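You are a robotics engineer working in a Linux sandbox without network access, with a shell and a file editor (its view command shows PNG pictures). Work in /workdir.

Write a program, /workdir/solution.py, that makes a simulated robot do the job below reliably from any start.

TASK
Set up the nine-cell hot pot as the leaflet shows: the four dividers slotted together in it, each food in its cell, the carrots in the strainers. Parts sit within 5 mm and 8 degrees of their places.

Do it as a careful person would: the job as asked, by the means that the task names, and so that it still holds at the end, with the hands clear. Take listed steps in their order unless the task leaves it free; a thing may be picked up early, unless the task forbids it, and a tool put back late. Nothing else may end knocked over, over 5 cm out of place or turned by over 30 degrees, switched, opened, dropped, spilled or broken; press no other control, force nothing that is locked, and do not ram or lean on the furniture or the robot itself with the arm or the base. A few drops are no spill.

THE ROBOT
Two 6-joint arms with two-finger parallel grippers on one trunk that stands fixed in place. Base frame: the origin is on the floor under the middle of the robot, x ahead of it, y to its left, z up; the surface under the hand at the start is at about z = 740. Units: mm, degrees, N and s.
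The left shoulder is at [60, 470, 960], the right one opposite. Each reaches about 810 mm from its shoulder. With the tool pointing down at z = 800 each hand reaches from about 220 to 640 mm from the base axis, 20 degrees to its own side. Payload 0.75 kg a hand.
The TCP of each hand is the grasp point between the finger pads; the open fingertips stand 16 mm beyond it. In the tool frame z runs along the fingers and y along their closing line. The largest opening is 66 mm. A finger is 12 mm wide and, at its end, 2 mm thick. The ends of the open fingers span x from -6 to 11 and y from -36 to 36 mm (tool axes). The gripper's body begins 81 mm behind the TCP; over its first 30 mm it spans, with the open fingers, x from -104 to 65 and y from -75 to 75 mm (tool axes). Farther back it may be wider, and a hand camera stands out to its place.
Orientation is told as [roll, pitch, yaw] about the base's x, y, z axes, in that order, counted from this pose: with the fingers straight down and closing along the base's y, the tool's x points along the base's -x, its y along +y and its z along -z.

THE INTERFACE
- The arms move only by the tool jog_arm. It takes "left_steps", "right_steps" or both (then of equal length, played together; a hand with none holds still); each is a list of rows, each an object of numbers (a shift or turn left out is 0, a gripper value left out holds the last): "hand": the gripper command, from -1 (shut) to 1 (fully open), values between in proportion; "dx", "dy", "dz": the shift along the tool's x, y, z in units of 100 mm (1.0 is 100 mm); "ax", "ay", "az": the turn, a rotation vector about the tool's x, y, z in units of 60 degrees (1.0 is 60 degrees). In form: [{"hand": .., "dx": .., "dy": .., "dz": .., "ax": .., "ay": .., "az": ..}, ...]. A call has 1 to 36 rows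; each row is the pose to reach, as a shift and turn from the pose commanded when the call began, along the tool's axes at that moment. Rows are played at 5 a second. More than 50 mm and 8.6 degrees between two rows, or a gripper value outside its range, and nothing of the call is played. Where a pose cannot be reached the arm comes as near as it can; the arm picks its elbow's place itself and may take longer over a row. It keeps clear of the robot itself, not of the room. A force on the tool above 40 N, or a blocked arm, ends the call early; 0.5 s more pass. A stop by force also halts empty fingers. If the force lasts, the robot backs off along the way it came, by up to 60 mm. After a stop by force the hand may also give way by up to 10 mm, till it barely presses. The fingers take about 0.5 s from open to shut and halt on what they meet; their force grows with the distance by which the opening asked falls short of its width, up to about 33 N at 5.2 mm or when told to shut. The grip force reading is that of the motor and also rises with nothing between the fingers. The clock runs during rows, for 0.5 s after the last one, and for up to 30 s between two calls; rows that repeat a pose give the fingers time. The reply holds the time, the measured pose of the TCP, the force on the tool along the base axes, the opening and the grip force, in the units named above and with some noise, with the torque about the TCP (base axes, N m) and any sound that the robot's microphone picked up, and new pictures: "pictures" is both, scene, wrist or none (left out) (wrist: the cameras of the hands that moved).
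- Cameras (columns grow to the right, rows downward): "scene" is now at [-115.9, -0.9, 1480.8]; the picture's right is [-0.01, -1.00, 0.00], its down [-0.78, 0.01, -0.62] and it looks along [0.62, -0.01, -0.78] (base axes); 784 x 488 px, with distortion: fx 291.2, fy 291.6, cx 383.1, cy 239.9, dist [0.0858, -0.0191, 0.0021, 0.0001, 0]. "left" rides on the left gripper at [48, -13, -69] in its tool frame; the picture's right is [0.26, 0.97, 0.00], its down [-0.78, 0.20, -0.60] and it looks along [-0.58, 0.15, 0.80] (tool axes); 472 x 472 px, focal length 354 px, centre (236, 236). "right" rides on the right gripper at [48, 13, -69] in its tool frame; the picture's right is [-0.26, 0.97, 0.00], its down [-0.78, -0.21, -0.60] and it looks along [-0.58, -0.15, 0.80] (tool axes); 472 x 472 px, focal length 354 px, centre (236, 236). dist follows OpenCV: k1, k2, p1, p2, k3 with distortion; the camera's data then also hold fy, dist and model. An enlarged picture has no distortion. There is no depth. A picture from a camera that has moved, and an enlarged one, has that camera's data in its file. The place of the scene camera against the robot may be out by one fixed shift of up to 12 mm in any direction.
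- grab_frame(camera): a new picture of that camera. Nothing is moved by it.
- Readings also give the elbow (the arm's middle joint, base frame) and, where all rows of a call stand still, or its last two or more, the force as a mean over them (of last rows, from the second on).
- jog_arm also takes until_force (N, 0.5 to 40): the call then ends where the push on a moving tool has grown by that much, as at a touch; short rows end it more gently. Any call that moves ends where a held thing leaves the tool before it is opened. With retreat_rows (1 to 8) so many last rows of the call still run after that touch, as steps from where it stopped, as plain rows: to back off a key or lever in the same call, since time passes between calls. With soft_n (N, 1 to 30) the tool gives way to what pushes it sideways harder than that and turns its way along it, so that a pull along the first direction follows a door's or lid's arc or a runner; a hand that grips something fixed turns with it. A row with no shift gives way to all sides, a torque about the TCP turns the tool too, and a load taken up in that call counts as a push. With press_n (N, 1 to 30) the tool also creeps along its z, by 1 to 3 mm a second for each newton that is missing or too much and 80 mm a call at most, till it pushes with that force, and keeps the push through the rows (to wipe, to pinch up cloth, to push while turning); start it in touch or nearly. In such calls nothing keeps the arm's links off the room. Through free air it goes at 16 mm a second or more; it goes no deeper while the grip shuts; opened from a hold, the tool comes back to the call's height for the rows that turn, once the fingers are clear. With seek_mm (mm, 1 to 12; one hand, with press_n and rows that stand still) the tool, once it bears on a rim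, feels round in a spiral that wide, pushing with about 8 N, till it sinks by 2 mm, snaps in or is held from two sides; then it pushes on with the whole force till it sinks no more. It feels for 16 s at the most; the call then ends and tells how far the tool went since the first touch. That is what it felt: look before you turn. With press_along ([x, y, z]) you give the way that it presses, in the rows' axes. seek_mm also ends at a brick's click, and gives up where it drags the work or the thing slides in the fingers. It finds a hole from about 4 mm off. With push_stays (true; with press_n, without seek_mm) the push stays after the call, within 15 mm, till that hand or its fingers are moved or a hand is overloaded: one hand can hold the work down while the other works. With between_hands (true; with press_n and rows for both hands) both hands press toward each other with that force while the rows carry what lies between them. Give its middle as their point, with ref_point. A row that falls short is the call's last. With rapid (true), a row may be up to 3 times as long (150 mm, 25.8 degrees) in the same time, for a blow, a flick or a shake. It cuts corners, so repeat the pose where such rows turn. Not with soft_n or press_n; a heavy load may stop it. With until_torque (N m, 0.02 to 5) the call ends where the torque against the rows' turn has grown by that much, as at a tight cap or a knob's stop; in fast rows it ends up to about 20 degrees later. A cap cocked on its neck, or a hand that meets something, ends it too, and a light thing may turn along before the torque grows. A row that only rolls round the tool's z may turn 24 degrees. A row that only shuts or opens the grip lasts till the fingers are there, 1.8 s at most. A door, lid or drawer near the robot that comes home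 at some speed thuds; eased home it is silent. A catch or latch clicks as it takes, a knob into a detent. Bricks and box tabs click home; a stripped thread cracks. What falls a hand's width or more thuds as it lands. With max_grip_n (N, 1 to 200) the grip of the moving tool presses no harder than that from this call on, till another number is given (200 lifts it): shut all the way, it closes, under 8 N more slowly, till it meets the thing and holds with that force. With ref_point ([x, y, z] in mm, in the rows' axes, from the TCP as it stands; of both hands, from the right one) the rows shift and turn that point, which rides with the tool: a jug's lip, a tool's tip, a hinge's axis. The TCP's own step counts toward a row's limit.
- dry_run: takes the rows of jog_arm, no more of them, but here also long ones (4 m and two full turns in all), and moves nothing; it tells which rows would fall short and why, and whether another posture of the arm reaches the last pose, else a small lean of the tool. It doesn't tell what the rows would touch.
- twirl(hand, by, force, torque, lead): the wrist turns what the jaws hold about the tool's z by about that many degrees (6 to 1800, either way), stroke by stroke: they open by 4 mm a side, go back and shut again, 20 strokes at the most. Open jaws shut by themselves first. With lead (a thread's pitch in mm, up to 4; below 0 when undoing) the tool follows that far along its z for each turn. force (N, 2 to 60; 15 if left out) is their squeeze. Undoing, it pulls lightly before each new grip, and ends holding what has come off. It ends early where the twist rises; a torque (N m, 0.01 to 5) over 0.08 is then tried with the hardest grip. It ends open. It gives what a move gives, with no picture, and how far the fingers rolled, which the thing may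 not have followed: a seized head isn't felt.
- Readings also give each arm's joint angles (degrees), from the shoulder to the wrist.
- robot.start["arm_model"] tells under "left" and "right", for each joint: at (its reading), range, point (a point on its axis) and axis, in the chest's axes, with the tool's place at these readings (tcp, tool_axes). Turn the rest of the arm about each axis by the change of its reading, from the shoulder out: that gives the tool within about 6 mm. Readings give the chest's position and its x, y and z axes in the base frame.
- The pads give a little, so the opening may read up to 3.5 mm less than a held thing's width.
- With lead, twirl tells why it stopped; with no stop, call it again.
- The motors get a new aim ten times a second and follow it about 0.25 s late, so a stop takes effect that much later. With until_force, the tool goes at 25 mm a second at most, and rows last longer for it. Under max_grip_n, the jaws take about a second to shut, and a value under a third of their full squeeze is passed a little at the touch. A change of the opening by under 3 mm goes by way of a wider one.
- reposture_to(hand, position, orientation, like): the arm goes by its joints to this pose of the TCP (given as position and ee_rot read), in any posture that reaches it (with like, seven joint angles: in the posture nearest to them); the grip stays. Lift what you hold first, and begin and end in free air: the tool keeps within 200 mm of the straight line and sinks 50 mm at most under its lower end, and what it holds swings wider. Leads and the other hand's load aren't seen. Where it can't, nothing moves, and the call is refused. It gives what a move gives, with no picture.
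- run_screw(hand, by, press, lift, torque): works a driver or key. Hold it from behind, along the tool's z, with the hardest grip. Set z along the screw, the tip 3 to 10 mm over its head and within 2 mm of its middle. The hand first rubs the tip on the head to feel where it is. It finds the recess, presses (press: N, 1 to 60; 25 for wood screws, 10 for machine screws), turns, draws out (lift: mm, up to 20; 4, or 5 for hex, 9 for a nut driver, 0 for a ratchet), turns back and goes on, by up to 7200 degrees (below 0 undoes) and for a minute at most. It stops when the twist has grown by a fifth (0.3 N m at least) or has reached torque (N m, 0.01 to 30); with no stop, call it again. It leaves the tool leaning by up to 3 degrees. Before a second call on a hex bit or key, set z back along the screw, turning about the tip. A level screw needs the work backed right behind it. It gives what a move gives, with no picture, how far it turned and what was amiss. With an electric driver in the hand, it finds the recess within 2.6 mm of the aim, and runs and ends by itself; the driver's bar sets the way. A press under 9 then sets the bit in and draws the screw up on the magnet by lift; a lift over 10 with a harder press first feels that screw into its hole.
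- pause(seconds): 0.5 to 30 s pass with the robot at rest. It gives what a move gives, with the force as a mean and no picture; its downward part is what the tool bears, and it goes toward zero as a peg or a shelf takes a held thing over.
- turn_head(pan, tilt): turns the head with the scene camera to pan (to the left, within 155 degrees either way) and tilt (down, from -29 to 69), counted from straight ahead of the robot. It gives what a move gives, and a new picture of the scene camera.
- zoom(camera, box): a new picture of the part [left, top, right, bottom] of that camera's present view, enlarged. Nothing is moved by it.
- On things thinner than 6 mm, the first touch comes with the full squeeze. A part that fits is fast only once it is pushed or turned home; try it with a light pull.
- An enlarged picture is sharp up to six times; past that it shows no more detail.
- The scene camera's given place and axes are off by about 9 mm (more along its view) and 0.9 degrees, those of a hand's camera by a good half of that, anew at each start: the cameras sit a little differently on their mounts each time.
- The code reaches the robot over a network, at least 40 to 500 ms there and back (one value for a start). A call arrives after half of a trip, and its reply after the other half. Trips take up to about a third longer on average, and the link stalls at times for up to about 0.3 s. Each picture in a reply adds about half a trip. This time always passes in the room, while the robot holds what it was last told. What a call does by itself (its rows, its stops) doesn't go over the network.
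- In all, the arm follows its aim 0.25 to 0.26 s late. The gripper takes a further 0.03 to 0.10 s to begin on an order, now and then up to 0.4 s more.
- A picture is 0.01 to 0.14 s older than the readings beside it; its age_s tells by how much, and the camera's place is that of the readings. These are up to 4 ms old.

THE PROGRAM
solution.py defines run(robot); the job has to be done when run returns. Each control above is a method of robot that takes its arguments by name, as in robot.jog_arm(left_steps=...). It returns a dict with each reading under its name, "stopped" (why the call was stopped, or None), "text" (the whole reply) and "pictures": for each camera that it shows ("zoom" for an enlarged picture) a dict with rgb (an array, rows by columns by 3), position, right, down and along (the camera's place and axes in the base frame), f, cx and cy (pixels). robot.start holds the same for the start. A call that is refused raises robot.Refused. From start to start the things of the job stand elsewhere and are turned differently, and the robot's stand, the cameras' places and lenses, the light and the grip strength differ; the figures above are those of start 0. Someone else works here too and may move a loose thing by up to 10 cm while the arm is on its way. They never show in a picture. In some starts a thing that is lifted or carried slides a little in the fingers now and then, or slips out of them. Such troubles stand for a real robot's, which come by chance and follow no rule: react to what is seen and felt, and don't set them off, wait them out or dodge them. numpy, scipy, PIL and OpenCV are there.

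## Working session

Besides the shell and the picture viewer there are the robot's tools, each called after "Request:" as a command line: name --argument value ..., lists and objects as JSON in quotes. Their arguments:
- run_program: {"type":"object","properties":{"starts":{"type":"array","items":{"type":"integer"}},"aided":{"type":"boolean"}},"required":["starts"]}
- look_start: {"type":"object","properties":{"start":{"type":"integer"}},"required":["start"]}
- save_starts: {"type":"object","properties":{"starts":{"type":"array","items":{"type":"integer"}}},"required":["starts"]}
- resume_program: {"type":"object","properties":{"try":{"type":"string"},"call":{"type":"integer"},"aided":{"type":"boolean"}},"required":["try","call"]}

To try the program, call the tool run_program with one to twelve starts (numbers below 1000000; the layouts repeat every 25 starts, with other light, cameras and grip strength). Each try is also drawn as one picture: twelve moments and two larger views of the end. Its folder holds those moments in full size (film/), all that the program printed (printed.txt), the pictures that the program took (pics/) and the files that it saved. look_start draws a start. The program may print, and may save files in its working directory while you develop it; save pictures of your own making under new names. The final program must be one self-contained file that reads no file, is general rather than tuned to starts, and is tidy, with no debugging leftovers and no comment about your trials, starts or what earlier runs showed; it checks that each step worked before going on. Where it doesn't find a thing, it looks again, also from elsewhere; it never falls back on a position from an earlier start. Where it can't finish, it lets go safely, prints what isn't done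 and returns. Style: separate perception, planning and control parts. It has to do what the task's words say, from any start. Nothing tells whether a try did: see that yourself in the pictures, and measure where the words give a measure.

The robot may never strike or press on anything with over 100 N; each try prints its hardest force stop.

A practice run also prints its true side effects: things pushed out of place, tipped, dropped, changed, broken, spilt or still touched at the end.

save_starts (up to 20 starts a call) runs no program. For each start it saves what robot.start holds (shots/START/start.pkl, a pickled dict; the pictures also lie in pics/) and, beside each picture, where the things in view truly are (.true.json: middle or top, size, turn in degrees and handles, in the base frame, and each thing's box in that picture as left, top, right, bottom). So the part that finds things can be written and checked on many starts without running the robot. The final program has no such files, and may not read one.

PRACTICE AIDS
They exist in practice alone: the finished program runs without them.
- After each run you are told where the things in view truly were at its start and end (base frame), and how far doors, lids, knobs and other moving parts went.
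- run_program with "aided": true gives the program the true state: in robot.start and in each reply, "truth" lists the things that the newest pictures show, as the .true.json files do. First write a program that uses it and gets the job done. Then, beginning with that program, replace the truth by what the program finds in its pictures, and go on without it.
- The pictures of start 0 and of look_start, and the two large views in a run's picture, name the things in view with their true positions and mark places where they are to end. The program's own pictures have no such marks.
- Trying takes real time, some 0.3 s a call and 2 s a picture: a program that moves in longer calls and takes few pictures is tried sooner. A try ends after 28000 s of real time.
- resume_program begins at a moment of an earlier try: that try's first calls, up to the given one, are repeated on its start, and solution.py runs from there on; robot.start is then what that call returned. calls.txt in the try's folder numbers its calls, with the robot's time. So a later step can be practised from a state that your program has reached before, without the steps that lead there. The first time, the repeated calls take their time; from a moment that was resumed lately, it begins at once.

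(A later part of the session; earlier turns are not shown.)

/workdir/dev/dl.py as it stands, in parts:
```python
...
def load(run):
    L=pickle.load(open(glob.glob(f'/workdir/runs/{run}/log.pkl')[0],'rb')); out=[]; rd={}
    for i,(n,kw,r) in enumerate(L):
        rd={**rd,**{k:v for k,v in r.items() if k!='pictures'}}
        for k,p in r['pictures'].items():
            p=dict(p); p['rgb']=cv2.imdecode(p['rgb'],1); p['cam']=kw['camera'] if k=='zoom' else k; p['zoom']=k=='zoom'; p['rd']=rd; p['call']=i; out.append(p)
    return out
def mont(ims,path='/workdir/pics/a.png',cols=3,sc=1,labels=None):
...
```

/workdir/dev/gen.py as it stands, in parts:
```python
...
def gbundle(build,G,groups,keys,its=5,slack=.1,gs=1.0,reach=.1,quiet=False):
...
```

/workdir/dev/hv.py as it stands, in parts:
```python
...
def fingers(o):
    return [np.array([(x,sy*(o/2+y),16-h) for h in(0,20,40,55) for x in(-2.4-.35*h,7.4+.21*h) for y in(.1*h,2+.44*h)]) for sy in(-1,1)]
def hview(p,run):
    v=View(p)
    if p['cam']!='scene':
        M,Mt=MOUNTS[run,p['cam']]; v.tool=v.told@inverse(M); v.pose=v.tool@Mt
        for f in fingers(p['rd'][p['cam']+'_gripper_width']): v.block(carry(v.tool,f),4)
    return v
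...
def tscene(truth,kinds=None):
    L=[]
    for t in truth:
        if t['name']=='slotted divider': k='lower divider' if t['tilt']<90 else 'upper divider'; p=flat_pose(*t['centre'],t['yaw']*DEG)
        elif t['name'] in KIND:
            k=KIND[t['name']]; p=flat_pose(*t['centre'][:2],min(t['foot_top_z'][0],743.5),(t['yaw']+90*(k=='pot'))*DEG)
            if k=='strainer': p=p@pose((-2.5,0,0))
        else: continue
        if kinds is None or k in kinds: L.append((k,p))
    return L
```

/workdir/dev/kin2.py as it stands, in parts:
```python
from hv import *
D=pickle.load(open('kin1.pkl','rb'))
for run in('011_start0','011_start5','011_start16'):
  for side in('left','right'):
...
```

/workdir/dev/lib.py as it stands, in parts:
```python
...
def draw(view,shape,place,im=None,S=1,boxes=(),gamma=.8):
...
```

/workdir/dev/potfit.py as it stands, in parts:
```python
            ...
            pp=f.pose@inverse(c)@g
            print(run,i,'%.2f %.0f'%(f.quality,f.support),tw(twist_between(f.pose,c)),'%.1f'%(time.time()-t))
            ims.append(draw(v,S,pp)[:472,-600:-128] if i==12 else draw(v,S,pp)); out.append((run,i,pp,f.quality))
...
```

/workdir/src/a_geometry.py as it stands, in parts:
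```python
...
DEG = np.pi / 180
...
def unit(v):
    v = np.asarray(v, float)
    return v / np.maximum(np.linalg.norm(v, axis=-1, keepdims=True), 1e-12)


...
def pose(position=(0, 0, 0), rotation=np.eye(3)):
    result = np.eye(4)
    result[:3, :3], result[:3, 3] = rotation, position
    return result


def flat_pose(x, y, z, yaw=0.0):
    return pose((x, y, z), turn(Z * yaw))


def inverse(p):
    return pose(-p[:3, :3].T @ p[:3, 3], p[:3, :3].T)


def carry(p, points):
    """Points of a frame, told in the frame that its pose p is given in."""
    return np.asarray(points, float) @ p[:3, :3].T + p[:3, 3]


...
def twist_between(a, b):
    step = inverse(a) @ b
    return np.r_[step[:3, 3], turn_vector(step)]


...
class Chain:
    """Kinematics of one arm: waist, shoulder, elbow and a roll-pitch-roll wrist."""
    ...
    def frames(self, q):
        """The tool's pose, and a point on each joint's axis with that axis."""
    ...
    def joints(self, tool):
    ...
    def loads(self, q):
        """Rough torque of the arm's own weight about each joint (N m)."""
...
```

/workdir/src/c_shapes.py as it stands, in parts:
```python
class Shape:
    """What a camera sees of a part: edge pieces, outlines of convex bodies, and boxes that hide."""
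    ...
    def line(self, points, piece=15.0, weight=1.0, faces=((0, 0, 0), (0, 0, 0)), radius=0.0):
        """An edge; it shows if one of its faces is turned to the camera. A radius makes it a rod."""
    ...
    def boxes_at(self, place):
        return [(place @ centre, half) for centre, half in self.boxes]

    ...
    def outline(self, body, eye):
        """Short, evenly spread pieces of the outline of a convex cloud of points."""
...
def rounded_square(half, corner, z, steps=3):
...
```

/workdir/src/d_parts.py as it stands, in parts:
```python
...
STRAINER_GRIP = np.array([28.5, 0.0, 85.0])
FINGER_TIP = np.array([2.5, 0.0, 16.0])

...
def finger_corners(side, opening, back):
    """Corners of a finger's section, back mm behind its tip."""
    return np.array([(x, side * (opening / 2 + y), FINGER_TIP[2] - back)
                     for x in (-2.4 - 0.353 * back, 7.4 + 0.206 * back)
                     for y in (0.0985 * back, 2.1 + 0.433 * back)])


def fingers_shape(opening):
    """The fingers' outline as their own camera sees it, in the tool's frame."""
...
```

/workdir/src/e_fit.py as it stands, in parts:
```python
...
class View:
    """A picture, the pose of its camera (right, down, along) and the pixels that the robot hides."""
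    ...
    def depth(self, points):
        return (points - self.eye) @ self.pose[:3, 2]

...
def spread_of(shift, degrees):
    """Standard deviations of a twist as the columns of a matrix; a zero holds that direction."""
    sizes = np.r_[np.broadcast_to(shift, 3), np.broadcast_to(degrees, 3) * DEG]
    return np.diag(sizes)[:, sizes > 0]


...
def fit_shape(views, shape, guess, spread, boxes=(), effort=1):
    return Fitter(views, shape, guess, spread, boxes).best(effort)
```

```bash
cd /workdir/dev && cat > kin3.py <<'E'
from hv import *
D=pickle.load(open('kin1.pkl','rb'))
def feats(ch,c,use):
    q=ch.joints(c); T,pts,ax=ch.frames(q); R=c[:3,:3]; p=c[:3,3]
    J=np.r_[(np.cross(ax,p-pts)@R).T,(ax@R).T]; ld=ch.loads(q)
    F={'off':J*2*DEG,'base':np.r_[R.T,np.zeros((3,3))]*15,'brot':np.r_[(np.cross(np.eye(3),p-(400,0,780))@R).T,R.T]*.4*DEG,
       'tool':np.diag([.7,.7,.7,.4*DEG,.4*DEG,.4*DEG]),'tool2':np.diag([10,10,10,0,0,0])[:,:3],'sag':J*ld*np.array([0,.1,.1,1,1,1])*DEG,'back':J*np.sign(ld)*.2*DEG,
       'len':np.r_[(np.array([unit(pts[2]-pts[1]),unit(pts[3]-pts[2])])@R).T,np.zeros((3,2))]*2}
    return np.concatenate([F[k] for k in use],1)
for use in (['off','base','tool'],['off','base','tool','brot'],['off','base','tool','sag'],['off','base','tool','back'],['off','base','tool','len'],['off','tool2','tool'],['off','base','tool2','tool'],['off','base','tool','sag','back','len','brot']):
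  tot=[];res=[]
  for run in('011_start0','011_start5','011_start16'):
    for side in('left','right'):
        A=[];y=[];C=[];good=[]
        for r,i,cam,c,t,I,qual,am in D:
            if r!=run or cam!=side or qual<.6: continue
            ch=Chain(am[side],np.array([0,0,960.])); cov=np.linalg.inv(I+np.diag(1/np.repeat([5,3*DEG],3)**2))
            if tw(np.sqrt(np.diag(cov)))[:3].max()>1.3: continue
            A.append(feats(ch,c,use)); y.append(twist_between(c,t)); C.append(cov+np.diag(np.repeat([.3,.15*DEG],3)**2))
        import scipy.linalg as sl
        A_=np.concatenate(A); y_=np.concatenate(y); K=A_@A_.T+sl.block_diag(*C); Ki=np.linalg.inv(K); al=Ki@y_
        tot.append(-.5*y_@al-.5*np.linalg.slogdet(K)[1])
        for k in range(len(y)): s=slice(6*k,6*k+6); res.append(tw(np.linalg.solve(Ki[s,s],al[s])))
        if use==['off','base','tool']: print('   ',(A_.T@al)*np.r_[[2]*6,[15]*3,[.7]*3,[.4]*3])
  print(use,np.round(tot),round(sum(tot)),'loo rms',np.sqrt(np.mean(np.square(res),0)),'max',np.abs(res).max(0))
E
python kin3.py
```

```text
    [-1.07  0.37  0.99  3.37 -2.58 -0.79 -3.01 -2.73  7.8   0.69  0.32  0.78  0.1  -0.05 -0.03]
    [ 0.64  0.11  0.83 -2.18  0.2  -0.83  5.02  1.73  2.64  0.32 -0.27 -0.29  0.15  0.22 -0.03]
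    [-1.8   0.66 -0.01  5.02 -2.14  1.4  -4.37 -2.02  3.72  1.01 -0.03  0.22 -0.21  0.16  0.06]
    [-0.22  0.33 -0.74  0.7  -0.17 -1.22 -4.23 -0.99 -1.71  0.32 -0.09 -0.38  0.04 -0.15 -0.05]
    [ 0.57  0.23 -0.56 -2.16 -0.19 -2.09 -2.5   2.11  1.05  1.26  0.23  0.36  0.05  0.17 -0.08]
    [ 0.03  0.09 -0.62  0.34  1.41 -0.1   2.71 -1.26 -1.35  0.81  0.17  0.35 -0.01 -0.09 -0.  ]
['off', 'base', 'tool'] [ 49. 100.  76. 110.  98.  98.] 531 loo rms [0.8  1.02 1.43 0.32 0.28 0.25] max [3.68 3.82 3.28 1.18 0.84 1.  ]
['off', 'base', 'tool', 'brot'] [ 81. 155.  81. 133. 110. 177.] 737 loo rms [0.71 0.95 0.81 0.31 0.23 0.25] max [3.7  3.72 3.15 1.19 0.97 1.08]
['off', 'base', 'tool', 'sag'] [ 47.  99.  75. 109.  98. 100.] 527 loo rms [0.82 1.05 1.5  0.32 0.3  0.25] max [3.49 3.81 3.3  1.12 0.88 0.95]
['off', 'base', 'tool', 'back'] [ 46.  95.  72. 107.  94.  94.] 508 loo rms [0.79 1.06 1.43 0.33 0.3  0.27] max [3.5  3.8  3.28 1.19 0.87 0.98]
['off', 'base', 'tool', 'len'] [ 47.  97.  76. 109. 101.  99.] 529 loo rms [0.89 1.   1.5  0.33 0.28 0.25] max [3.79 3.84 3.24 1.19 0.83 1.01]
['off', 'tool2', 'tool'] [ -9. -51.  54.  28.  67.  48.] 137 loo rms [1.34 1.69 1.49 0.39 0.31 0.24] max [3.4  4.53 3.8  1.12 0.89 0.94]
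['off', 'base', 'tool2', 'tool'] [ 43.  93.  70. 104.  93.  92.] 496 loo rms [0.86 1.05 1.44 0.32 0.28 0.25] max [3.61 3.82 3.27 1.17 0.83 0.99]
['off', 'base', 'tool', 'sag', 'back', 'len', 'brot'] [ 76. 152.  77. 125. 104. 169.] 702 loo rms [0.74 0.99 0.85 0.3  0.25 0.27] max [3.46 3.91 3.07 1.17 1.02 1.04]
```

```bash
cd /workdir/dev && python - <<'E'
s=open('kin3.py').read()
s=s.replace("'len':np","'BROT':np.r_[(np.cross(np.eye(3),p-(400,0,780))@R).T,R.T]*1.5*DEG,'prot':np.r_[(np.cross(np.eye(3),p-(400,0,780))@R).T,0*R.T]*1*DEG,'aff':np.r_[np.kron(p-(400,0,780),R.T),np.zeros((3,9))]*.01,'gain':J*(q-(0,-.8,1,0,1.3,0))*.01,'sin':np.c_[J*np.sin(q),J*np.cos(q)]*.5*DEG,'len':np")
a=s.index('for use in'); b=s.index('\n',a)
s=s[:a]+"B=['off','base','tool']\nfor use in (B+['BROT'],B+['prot'],B+['aff'],B+['gain'],B+['sin'],B+['BROT','aff'],B+['BROT','gain'],B+['BROT','tool2'],B+['BROT','sag'],B+['BROT','back'],B+['BROT','len']):"+s[b:]
s=s.replace("if use==['off','base','tool']: print('   ',(A_.T@al)*np.r_[[2]*6,[15]*3,[.7]*3,[.4]*3])","if use==B+['BROT']: print('   ',(A_.T@al)*np.r_[[2]*6,[15]*3,[.7]*3,[.4]*3,[1.5]*3]); print(np.array([r for r in res[-len(y):] if abs(r).max()>1.5]))")
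open('kin3.py','w').write(s)
E
python kin3.py
```

```text
    [-0.91  0.53  0.91  3.16 -2.59 -0.67 -3.18 -2.77  8.39  0.87  0.39  0.96  0.16 -0.08 -0.03  0.21 -0.32 -0.09]
[[ 3.71  2.6  -2.95  1.2  -0.97  1.08]
 [ 1.53 -0.63  0.47 -0.09 -0.09 -0.41]]
    [ 0.31  0.32  0.73 -1.97  0.27 -0.95  3.55  3.07  3.42  0.47 -0.26 -0.07  0.07  0.17 -0.04 -0.16 -0.42  0.28]
[[ 1.3   3.03  0.32  0.91 -0.48  0.15]]
    [-1.55  0.39 -0.01  4.91 -2.11  1.47 -6.24 -2.51  1.14  0.97  0.05  0.38 -0.15  0.12  0.06  0.31 -0.08 -0.21]
[[ 0.24  1.37  1.86  0.27 -0.06  0.2 ]
 [ 0.51 -1.66 -1.21 -0.5   0.44 -0.41]
 [ 1.99  0.99 -3.18  1.12  0.47  0.3 ]
 [ 0.39 -3.65  2.16 -0.05 -0.65 -0.03]]
    [ 0.03 -0.26 -0.57  0.39 -0.21 -1.09 -3.89 -1.84 -5.25  0.22  0.01 -0.03  0.01  0.03 -0.04 -0.01  0.51 -0.19]
[]
    [ 0.35  0.04 -0.37 -1.98 -0.4  -2.23 -1.86  2.99  0.8   1.05 -0.01  0.38  0.01  0.26 -0.09 -0.06  0.37  0.17]
[]
    [-0.   -0.48 -0.34  0.11  1.3   0.03  0.89 -0.45 -4.63  0.62  0.08  0.21  0.05 -0.06  0.    0.02  0.62  0.1 ]
[]
['off', 'base', 'tool', 'BROT'] [ 78. 153.  79. 130. 107. 175.] 722 loo rms [0.71 0.95 0.85 0.31 0.24 0.25] max [3.71 3.65 3.18 1.2  0.97 1.08]
['off', 'base', 'tool', 'prot'] [ 81. 148.  83. 129. 105. 166.] 712 loo rms [0.7  0.89 0.86 0.31 0.25 0.24] max [3.59 3.12 3.62 1.21 0.89 0.99]
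['off', 'base', 'tool', 'aff'] [ 78. 153.  81. 128. 103. 160.] 702 loo rms [0.78 0.91 0.92 0.32 0.25 0.24] max [3.74 2.82 3.23 1.23 0.9  1.  ]
['off', 'base', 'tool', 'gain'] [ 54.  92.  72. 106.  99. 101.] 525 loo rms [0.98 1.07 1.45 0.34 0.3  0.24] max [4.04 3.73 3.36 1.36 0.68 0.95]
['off', 'base', 'tool', 'sin'] [ 54. 102.  74. 112. 100. 106.] 548 loo rms [1.03 1.08 1.38 0.33 0.29 0.26] max [3.95 3.72 3.02 1.33 0.72 0.96]
['off', 'base', 'tool', 'BROT', 'aff'] [ 73. 153.  78. 125. 101. 166.] 697 loo rms [0.78 0.93 0.96 0.29 0.24 0.25] max [3.81 2.74 3.26 1.22 0.96 1.06]
['off', 'base', 'tool', 'BROT', 'gain'] [ 78. 149.  75. 127. 108. 167.] 704 loo rms [0.8  1.01 0.85 0.32 0.26 0.23] max [3.95 4.18 2.85 1.36 0.89 1.04]
['off', 'base', 'tool', 'BROT', 'tool2'] [ 74. 146.  73. 124. 101. 168.] 686 loo rms [0.74 0.99 0.86 0.31 0.24 0.25] max [3.54 4.09 3.26 1.18 0.96 1.06]
['off', 'base', 'tool', 'BROT', 'sag'] [ 77. 151.  77. 128. 106. 172.] 711 loo rms [0.71 0.97 0.87 0.31 0.25 0.25] max [3.59 3.77 3.02 1.18 1.   1.06]
['off', 'base', 'tool', 'BROT', 'back'] [ 76. 148.  75. 126. 103. 170.] 698 loo rms [0.69 1.01 0.86 0.31 0.25 0.27] max [3.47 4.28 3.17 1.19 1.01 1.06]
['off', 'base', 'tool', 'BROT', 'len'] [ 77. 155.  79. 128. 107. 173.] 718 loo rms [0.74 0.92 0.89 0.31 0.25 0.25] max [3.77 3.43 3.21 1.2  0.97 1.08]
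```

```bash
cd /workdir && sed -i 's/(-2.4 - 0.353 \* back, 7.4 + 0.206 \* back)/(-1.7 - 0.353 * back, 8.1 + 0.206 * back)/; s/FINGER_TIP = np.array(\[2.5, 0.0, 16.0\])/FINGER_TIP = np.array([2.5, 0.0, 16.0])/' src/d_parts.py
cd dev && python - <<'E'
import pickle
G,M=pickle.load(open('mounts.pkl','rb'))
if G['xb']==7.4:
    G['xb']=8.1
    for k,(a,b) in M.items(): b[0,3]+=.7
    pickle.dump((G,M),open('mounts.pkl','wb'))
E
sed -i 's/(-2.4-.35\*h,7.4+.21\*h)/(-1.7-.35*h,8.1+.21*h)/' hv.py
cat > t1.py <<'E'
from hv import *
import json
ims=[]
for s in range(25):
    st=pickle.load(open(f'../shots/{s}/start.pkl','rb')); p=st['pictures']['scene']; T=json.load(open(f'../shots/{s}/pics/000_scene.true.json'))['things']
    b=[t['box'] for t in T if t['name']=='soup base block']
    if s==0: print({k:v for k,v in p.items() if k!='rgb'})
    if not b: continue
    b=b[0]; u,v=(b[0]+b[2])//2,(b[1]+b[3])//2; ims.append(p['rgb'][v-70:v+35,u-60:u+45])
mont(ims,cols=7,sc=2.5)
ims=[]
for s in range(25):
    st=pickle.load(open(f'../shots/{s}/start.pkl','rb')); ims.append(st['pictures']['right']['rgb'])
mont(ims,'/workdir/pics/b.png',cols=7,sc=.55)
for run in('011_start0','011_start5'):
    for p in load(run):
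        if p['cam']=='scene': print(p['call'],np.round(P6(View(p).told),3).tolist())
E
python t1.py
```

```text
{'position': array([-115.9,   -0.9, 1480.8]), 'right': array([-0.01, -1.  ,  0.  ]), 'down': array([-0.78,  0.01, -0.62]), 'along': array([ 0.62, -0.01, -0.78]), 'f': 291.2, 'cx': 383.1, 'cy': 239.9, 'fy': 291.6, 'dist': array([ 0.09, -0.02,  0.  ,  0.  ,  0.  ]), 'model': 'radial', 'age_s': 0.044}
0 [-115.9, -0.9, 1480.8, -141.46, -0.0, -90.579]
11 [-114.0, 0.1, 1483.1, -139.969, -0.001, -89.936]
12 [-114.0, 0.1, 1483.1, -139.969, -0.001, -89.936]
13 [-114.0, 0.1, 1483.1, -139.969, -0.001, -89.936]
14 [-114.0, 0.1, 1483.1, -139.969, -0.001, -89.936]
15 [-114.0, 0.1, 1483.1, -139.969, -0.001, -89.936]
16 [-114.0, 0.1, 1483.1, -139.969, -0.001, -89.936]
39 [-114.0, 0.1, 1483.1, -139.969, -0.001, -89.936]
0 [-114.6, -12.1, 1483.4, -139.819, 0.001, -97.484]
7 [-114.1, -0.1, 1483.0, -140.067, -0.0, -90.097]
8 [-114.1, -0.1, 1483.0, -140.067, -0.0, -90.097]
9 [-114.1, -0.1, 1483.0, -140.067, 0.002, -90.093]
10 [-114.1, -0.1, 1483.0, -140.067, 0.002, -90.093]
11 [-114.1, -0.1, 1483.0, -140.067, 0.0, -90.091]
12 [-114.1, -0.1, 1483.0, -140.067, 0.0, -90.091]
39 [-114.2, -0.1, 1483.0, -140.067, 0.0, -90.091]
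```

View /workdir/pics/a.png

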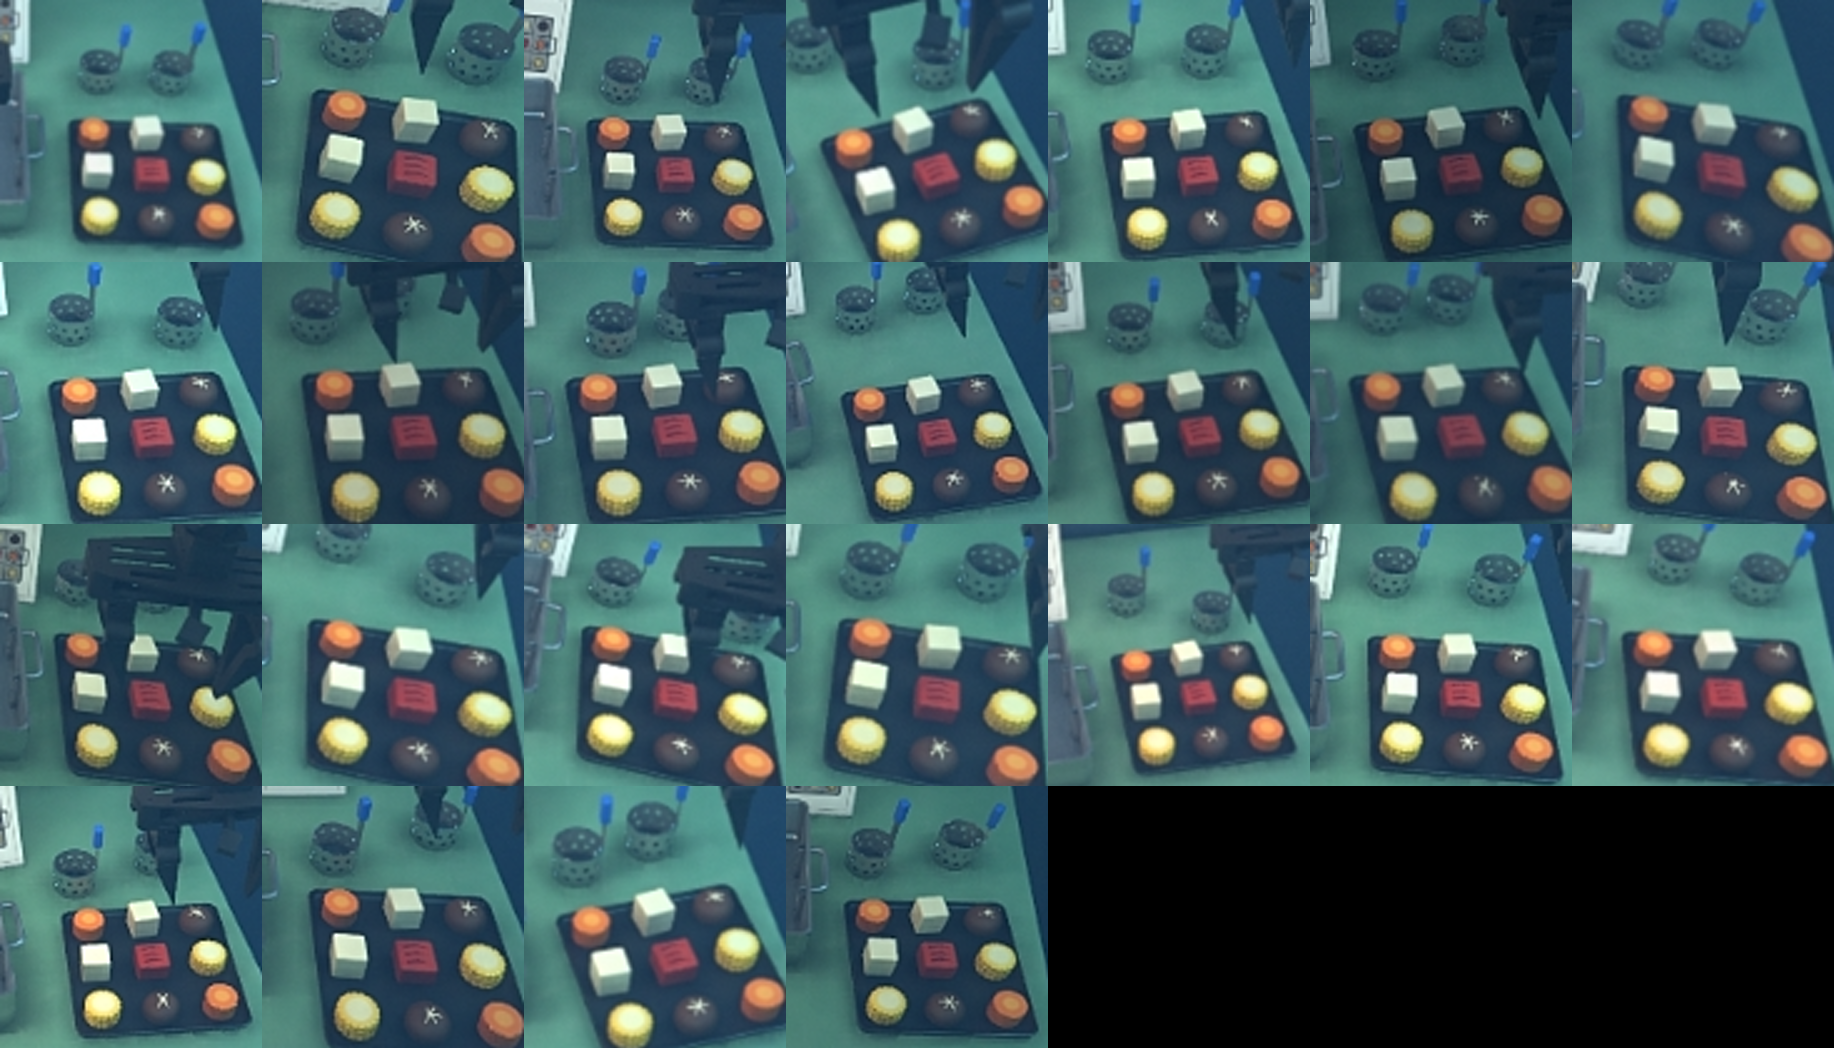

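View /workdir/pics/b.png

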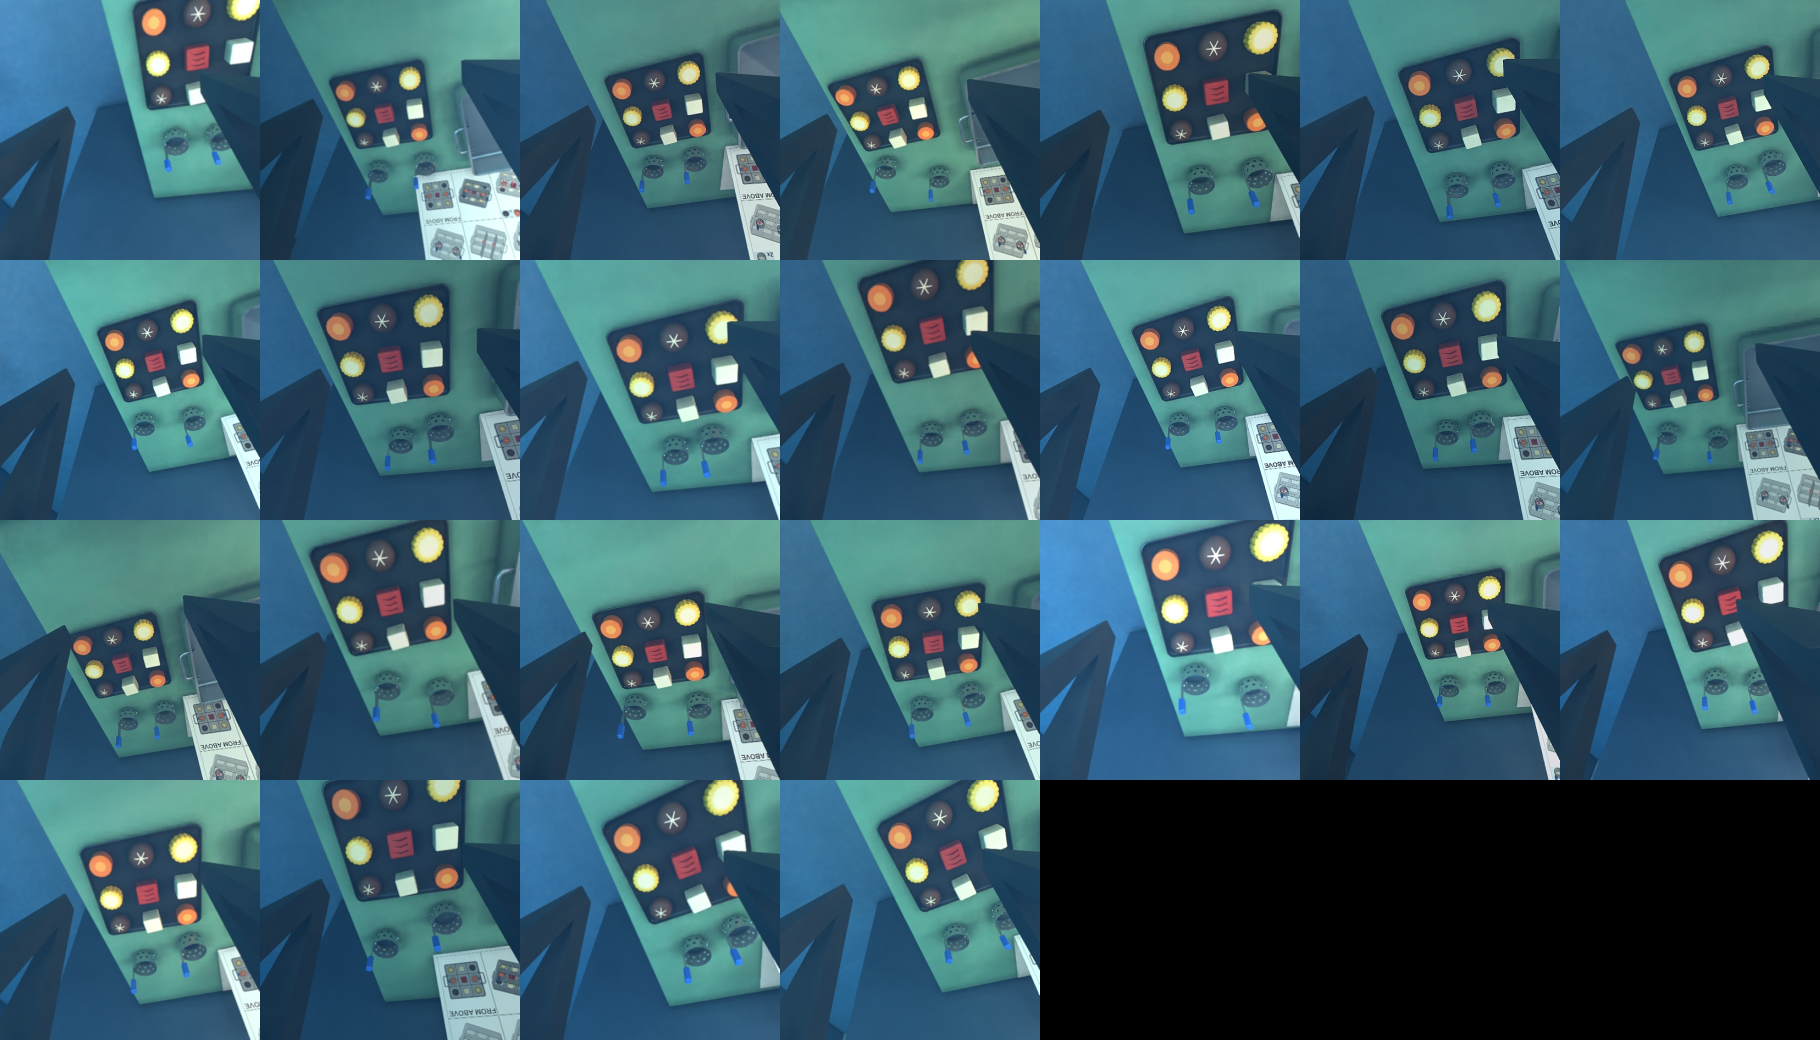

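```bash
cd /workdir/dev && cat > t1.py <<'E'
from hv import *
import json
ims=[]; LAY={}
for s in range(25):
    T=[]
    for c in('scene','left','right'):
        for t in json.load(open(f'../shots/{s}/pics/000_{c}.true.json'))['things']:
            t.pop('box',0)
            if t not in T: T.append(t)
    LAY[s]=T
    im=np.full((330,440,3),255,np.uint8)
    for t in T:
        c=t['centre']; b=cv2.boxPoints(((c[0],c[1]),tuple(t['size'][:2]),t['yaw']))
        cv2.polylines(im,[np.c_[(480-b[:,1])/2,(800-b[:,0])/2].astype(int)],True,(0,0,0))
    for x in(200,300,400,500,600): im[(800-x)//2,::3]=(255,0,0)
    im[::3,240]=(255,0,0); im[:,0]=0; im[0]=0
    cv2.putText(im,str(s),(5,25),0,.8,(0,0,255),2)
    ims.append(im)
pickle.dump(LAY,open('lay.pkl','wb'))
print({(t['name'],tuple(t['size']),tuple(t['foot_top_z'])) for T in LAY.values() for t in T})
mont(ims,cols=5,sc=.8)
ims=[]
for s in range(25):
    st=pickle.load(open(f'../shots/{s}/start.pkl','rb'))
    for side in('left','right'):
        v=View(st['pictures'][side]); v.pose=M=inverse(rd({'rd':st},side))@v.told
        sp=np.zeros((6,6)); sp[:3,:3]=M[:3,:3]*(4.5,4.5,8); sp[3:,3:]=np.eye(3)*.4*DEG
        f=fit_shape([v],fingers_shape(66),np.eye(4),sp,effort=6); print(s,side,'%.2f %.0f'%(f.quality,f.amount),f.pose[:3,3]@M[:3,:3],end=' | ')
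    print()
E
python t1.py
```

```text
{('tofu cube', (34.0, 34.0, 34.0), (744.0, 778.0)), ('slotted divider', (225.0, 2.0, 54.0), (750.0, 804.0)), ('shiitake mushroom', (45.0, 45.0, 24.0), (744.0, 768.0)), ('carrot round', (39.0, 39.0, 24.0), (744.0, 768.0)), ('soup base block', (40.0, 40.0, 26.0), (744.0, 770.0)), ('strainer', (64.0, 59.0, 100.0), (740.0, 840.0)), ('square pot', (291.0, 234.0, 64.0), (740.0, 804.0)), ('corn round', (43.0, 43.0, 25.0), (744.0, 769.0))}
0 left 0.89 45 [ 1.3   3.25 -0.52] | 0 right 0.80 44 [ 2.42 -0.64  1.01] | 
1 left 0.87 43 [-4.49  3.18 -0.17] | 1 right 0.85 42 [-0.53 -2.85 -9.57] | 
2 left 0.85 43 [ 0.46  4.32 -5.81] | 2 right 0.86 44 [ 1.78 -1.99  4.42] | 
3 left 0.85 43 [4.66 3.12 1.75] | 3 right 0.87 43 [-5.82  3.82 -4.89] | 
4 left 0.90 45 [ 2.32 -2.8   0.91] | 4 right 0.87 41 [ 2.5   1.7  -8.91] | 
5 left 0.85 44 [-4.72  0.69  2.33] | 5 right 0.86 44 [ 2.82 -6.02 -2.41] | 
6 left 0.86 43 [ 1.46 -2.39 -4.43] | 6 right 0.86 44 [ 3.45 -0.44  2.25] | 
7 left 0.88 44 [ 0.68 -1.82  2.46] | 7 right 0.91 44 [ 3.02  0.22 -1.54] | 
8 left 0.89 44 [-3.96  3.15  1.17] | 8 right 0.79 37 [  4.12   2.14 -13.1 ] | 
9 left 0.88 45 [ 1.21  6.99 -2.79] | 9 right 0.79 41 [  0.99  -2.57 -10.41] | 
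10 left 0.85 44 [1.42 0.56 5.  ] | 10 right 0.85 44 [-0.73 -3.02  4.07] | 
11 left 0.92 45 [-0.15  1.2   2.38] | 11 right 0.85 43 [-2.57  0.76 -7.23] | 
12 left 0.89 44 [-1.22  4.2   6.25] | 12 right 0.81 44 [ 1.99 -1.13  6.17] | 
13 left 0.87 43 [ 1.1   3.   -7.62] | 13 right 0.81 44 [1.87 2.98 3.64] | 
14 left 0.84 41 [  0.49  -2.03 -10.73] | 14 right 0.86 43 [-2.65 -2.94 11.39] | 
15 left 0.91 44 [3.15 1.32 5.54] | 15 right 0.81 45 [-1.69  2.59 -1.23] | 
16 left 0.88 34 [ -1.98  -1.19 -17.87] | 16 right 0.86 43 [-2.13  0.74 10.98] | 
17 left 0.82 44 [-0.41  4.04 -3.83] | 17 right 0.84 44 [ 0.31  4.44 -2.66] | 
18 left 0.86 45 [-0.6  -0.24  0.29] | 18 right 0.85 42 [ 3.8  -2.64 -5.01] | 
19 left 0.89 41 [  1.17   0.15 -11.13] | 19 right 0.87 44 [-2.79  2.68  4.  ] | 
20 left 0.90 44 [-1.33 -2.32 -3.08] | 20 right 0.84 42 [-8.38  1.07  2.07] | 
21 left 0.91 44 [-0.85  1.05  2.57] | 21 right 0.85 44 [ 1.56  3.37 -0.45] | 
22 left 0.84 41 [-1.61  2.52 -8.71] | 22 right 0.80 44 [ 1.47 -3.43 -4.72] | 
23 left 0.88 44 [ 2.23  3.55 -4.47] | 23 right 0.87 43 [ 1.38 -0.88 -5.67] | 
24 left 0.85 43 [-1.79 -5.   11.94] | 24 right 0.83 44 [ 2.22 -1.33 -3.11] | 
```

View /workdir/pics/a.png

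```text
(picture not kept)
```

```bash
cd /workdir/dev && cat > t1.py <<'E'
from hv import *
D=pickle.load(open('kin1.pkl','rb')); PP={r:load(r) for r in {d[0] for d in D}}
C={}; groups=[]; g2=[]
for r,i,cam,c,t,I,qual,am in D:
    p=PP[r][i]; v=hview(p,r); v.pose=t@inverse(c)@v.pose; sc=tscene(PP[r][3]['rd']['truth'])
    if i in(6,23,24,25):
        g=sc[1][1].copy(); g[:3,3]=np.mean([q[:3,3] for k,q in sc[1:5]],0); g[2,3]=740
        g2.append(dict(views=[v],guess=g,spread=spread_of(.5,.2),state=np.zeros(6))); v.boxes=[b for k,q in sc[1:5] for b in SHAPES[k].boxes_at(q)]
    if i not in(4,7,38,39,40,41,42,43): continue
    F=np.array([q[:3,3] for k,q in sc[7:]]); d=F[3]-F[4]
    groups.append(dict(views=[v],guess=flat_pose(*F.mean(0)[:2],740,np.arctan2(d[1],d[0])),spread=spread_of(.5,.2),state=np.zeros(6)))
    hsv=cv2.cvtColor(cv2.GaussianBlur(v.rgb,(0,0),1).astype('f4')/255,cv2.COLOR_RGB2HSV); hsv[...,0]=(hsv[...,0]+90)%360-90
    rest=v.blocked==0
    for k,q in sc[5:]:
        m=np.zeros(v.blocked.shape,'u1'); b=carry(q,SHAPES[k].bodies[-1])
        if v.depth(b).min()<20: continue
        cv2.fillConvexPoly(m,v.outline(b),1); rest&=cv2.dilate(m,np.ones((9,9)))==0; m=cv2.erode(m,np.ones((5,5)))*(v.blocked==0)
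        C.setdefault(k,[]).append(np.c_[hsv[m>0],v.rgb[m>0]])
    C.setdefault('rest',[]).append(np.c_[hsv[rest],v.rgb[rest]][::20])
for k,a in C.items():
    a=np.concatenate(a); a=np.c_[a[:,:3],a[:,3]/(a[:,4]+1),a[:,5]/(a[:,4]+1)]; print(k); print(np.percentile(a,[2,10,25,50,75,90,98],axis=0).T)
def tray(G,v):
    g=type('g',(),G); s=Shape(); s.line(rounded_square(g.h,g.c,g.z)); return s
G=dict(h=111,c=14,z=10)
for r in(3,2,1,.5): gbundle(tray,G,groups,list(G),4,.3,reach=r)
def rack(G,v):
    g=type('g',(),G); s=Shape(); s.line([(g.x,g.y,g.z),(-g.x,g.y,g.z),(-g.x,-g.y,g.z),(g.x,-g.y,g.z),(g.x,g.y,g.z)]); return s
G2=dict(x=85,y=65,z=10)
for r in(3,2,1,.5): gbundle(rack,G2,g2,list(G2),4,.3,reach=r)
mont([draw(g['views'][0],tray(G,0),g['pose']) for g in groups[1:4]]+[draw(g['views'][0],rack(G2,0),g['pose']) for g in g2[4:7]])
E
python t1.py
```

```text
strainer
[[212.1  213.69 214.35 214.76 215.16 215.53 216.  ]
 [  0.73   0.76   0.78   0.8    0.83   0.84   0.86]
 [  0.48   0.58   0.6    0.67   0.71   0.84   0.91]
 [  0.28   0.3    0.33   0.36   0.4    0.42   0.46]
 [  1.67   1.77   1.8    1.86   1.91   1.95   1.98]]
corn
[[ 42.58  51.28  60.    74.78 102.   131.05 150.  ]
 [  0.11   0.14   0.17   0.31   0.42   0.49   0.55]
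 [  0.31   0.44   0.59   0.76   0.89   0.96   1.  ]
 [  0.73   0.83   0.87   0.93   1.     1.06   1.14]
 [  0.47   0.52   0.58   0.7    0.85   0.88   0.91]]
tofu
[[ 87.27 109.57 138.62 158.71 178.   191.16 199.62]
 [  0.05   0.1    0.11   0.16   0.24   0.38   0.5 ]
 [  0.33   0.41   0.49   0.75   0.93   1.     1.  ]
 [  0.57   0.66   0.76   0.84   0.89   0.92   0.97]
 [  0.88   0.89   0.91   0.94   0.99   1.06   1.16]]
mushroom
[[132.69 188.28 209.19 214.29 222.86 240.   261.82]
 [  0.07   0.1    0.15   0.25   0.35   0.45   0.57]
 [  0.24   0.29   0.32   0.34   0.37   0.46   0.8 ]
 [  0.58   0.7    0.78   0.87   0.93   1.     1.04]
 [  0.94   1.02   1.11   1.17   1.23   1.29   1.37]]
carrot
[[-54.    -6.32  16.45  20.15  28.64  35.69 245.  ]
 [  0.11   0.21   0.37   0.49   0.56   0.58   0.63]
 [  0.26   0.3    0.46   0.67   0.85   0.89   0.96]
 [  0.91   1.14   1.27   1.46   1.57   1.63   1.71]
 [  0.59   0.62   0.68   0.72   0.92   1.11   1.27]]
soup
[[-82.5  -44.44 -26.15 -15.48 -10.63 240.   264.55]
 [  0.27   0.29   0.34   0.43   0.49   0.52   0.55]
 [  0.23   0.28   0.33   0.46   0.55   0.6    0.64]
 [  0.88   1.1    1.44   1.73   1.94   2.08   2.19]
 [  1.13   1.16   1.19   1.25   1.34   1.41   1.47]]
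rest
[[158.44 169.09 175.2  193.04 206.81 208.09 209.43]
 [  0.13   0.36   0.42   0.48   0.61   0.69   0.72]
 [  0.27   0.31   0.35   0.44   0.55   0.63   0.73]
 [  0.4    0.45   0.5    0.55   0.61   0.7    0.88]
 [  0.87   0.92   0.96   1.08   1.36   1.43   1.47]]
q 0.416 h=105.66,c=14.06,z=8.18 | weak: [('c', np.float64(0.7))]
q 0.699 h=105.04,c=13.11,z=9.19 | weak: [('c', np.float64(0.6))]
q 0.713 h=105.05,c=13.11,z=9.15 | weak: [('c', np.float64(0.5))]
q 0.723 h=105.06,c=13.18,z=9.15 | weak: [('c', np.float64(0.4))]
q 0.584 x=85.21,y=63.43,z=9.07 | weak: [('x', np.float64(0.4)), ('y', np.float64(0.3)), ('z', np.float64(0.5))]
q 0.667 x=85.18,y=63.41,z=9.15 | weak: [('x', np.float64(0.4)), ('z', np.float64(0.5))]
q 0.719 x=85.20,y=63.40,z=9.09 | weak: [('z', np.float64(0.4))]
q 0.750 x=85.22,y=63.40,z=9.06 | weak: [('z', np.float64(0.4))]
```

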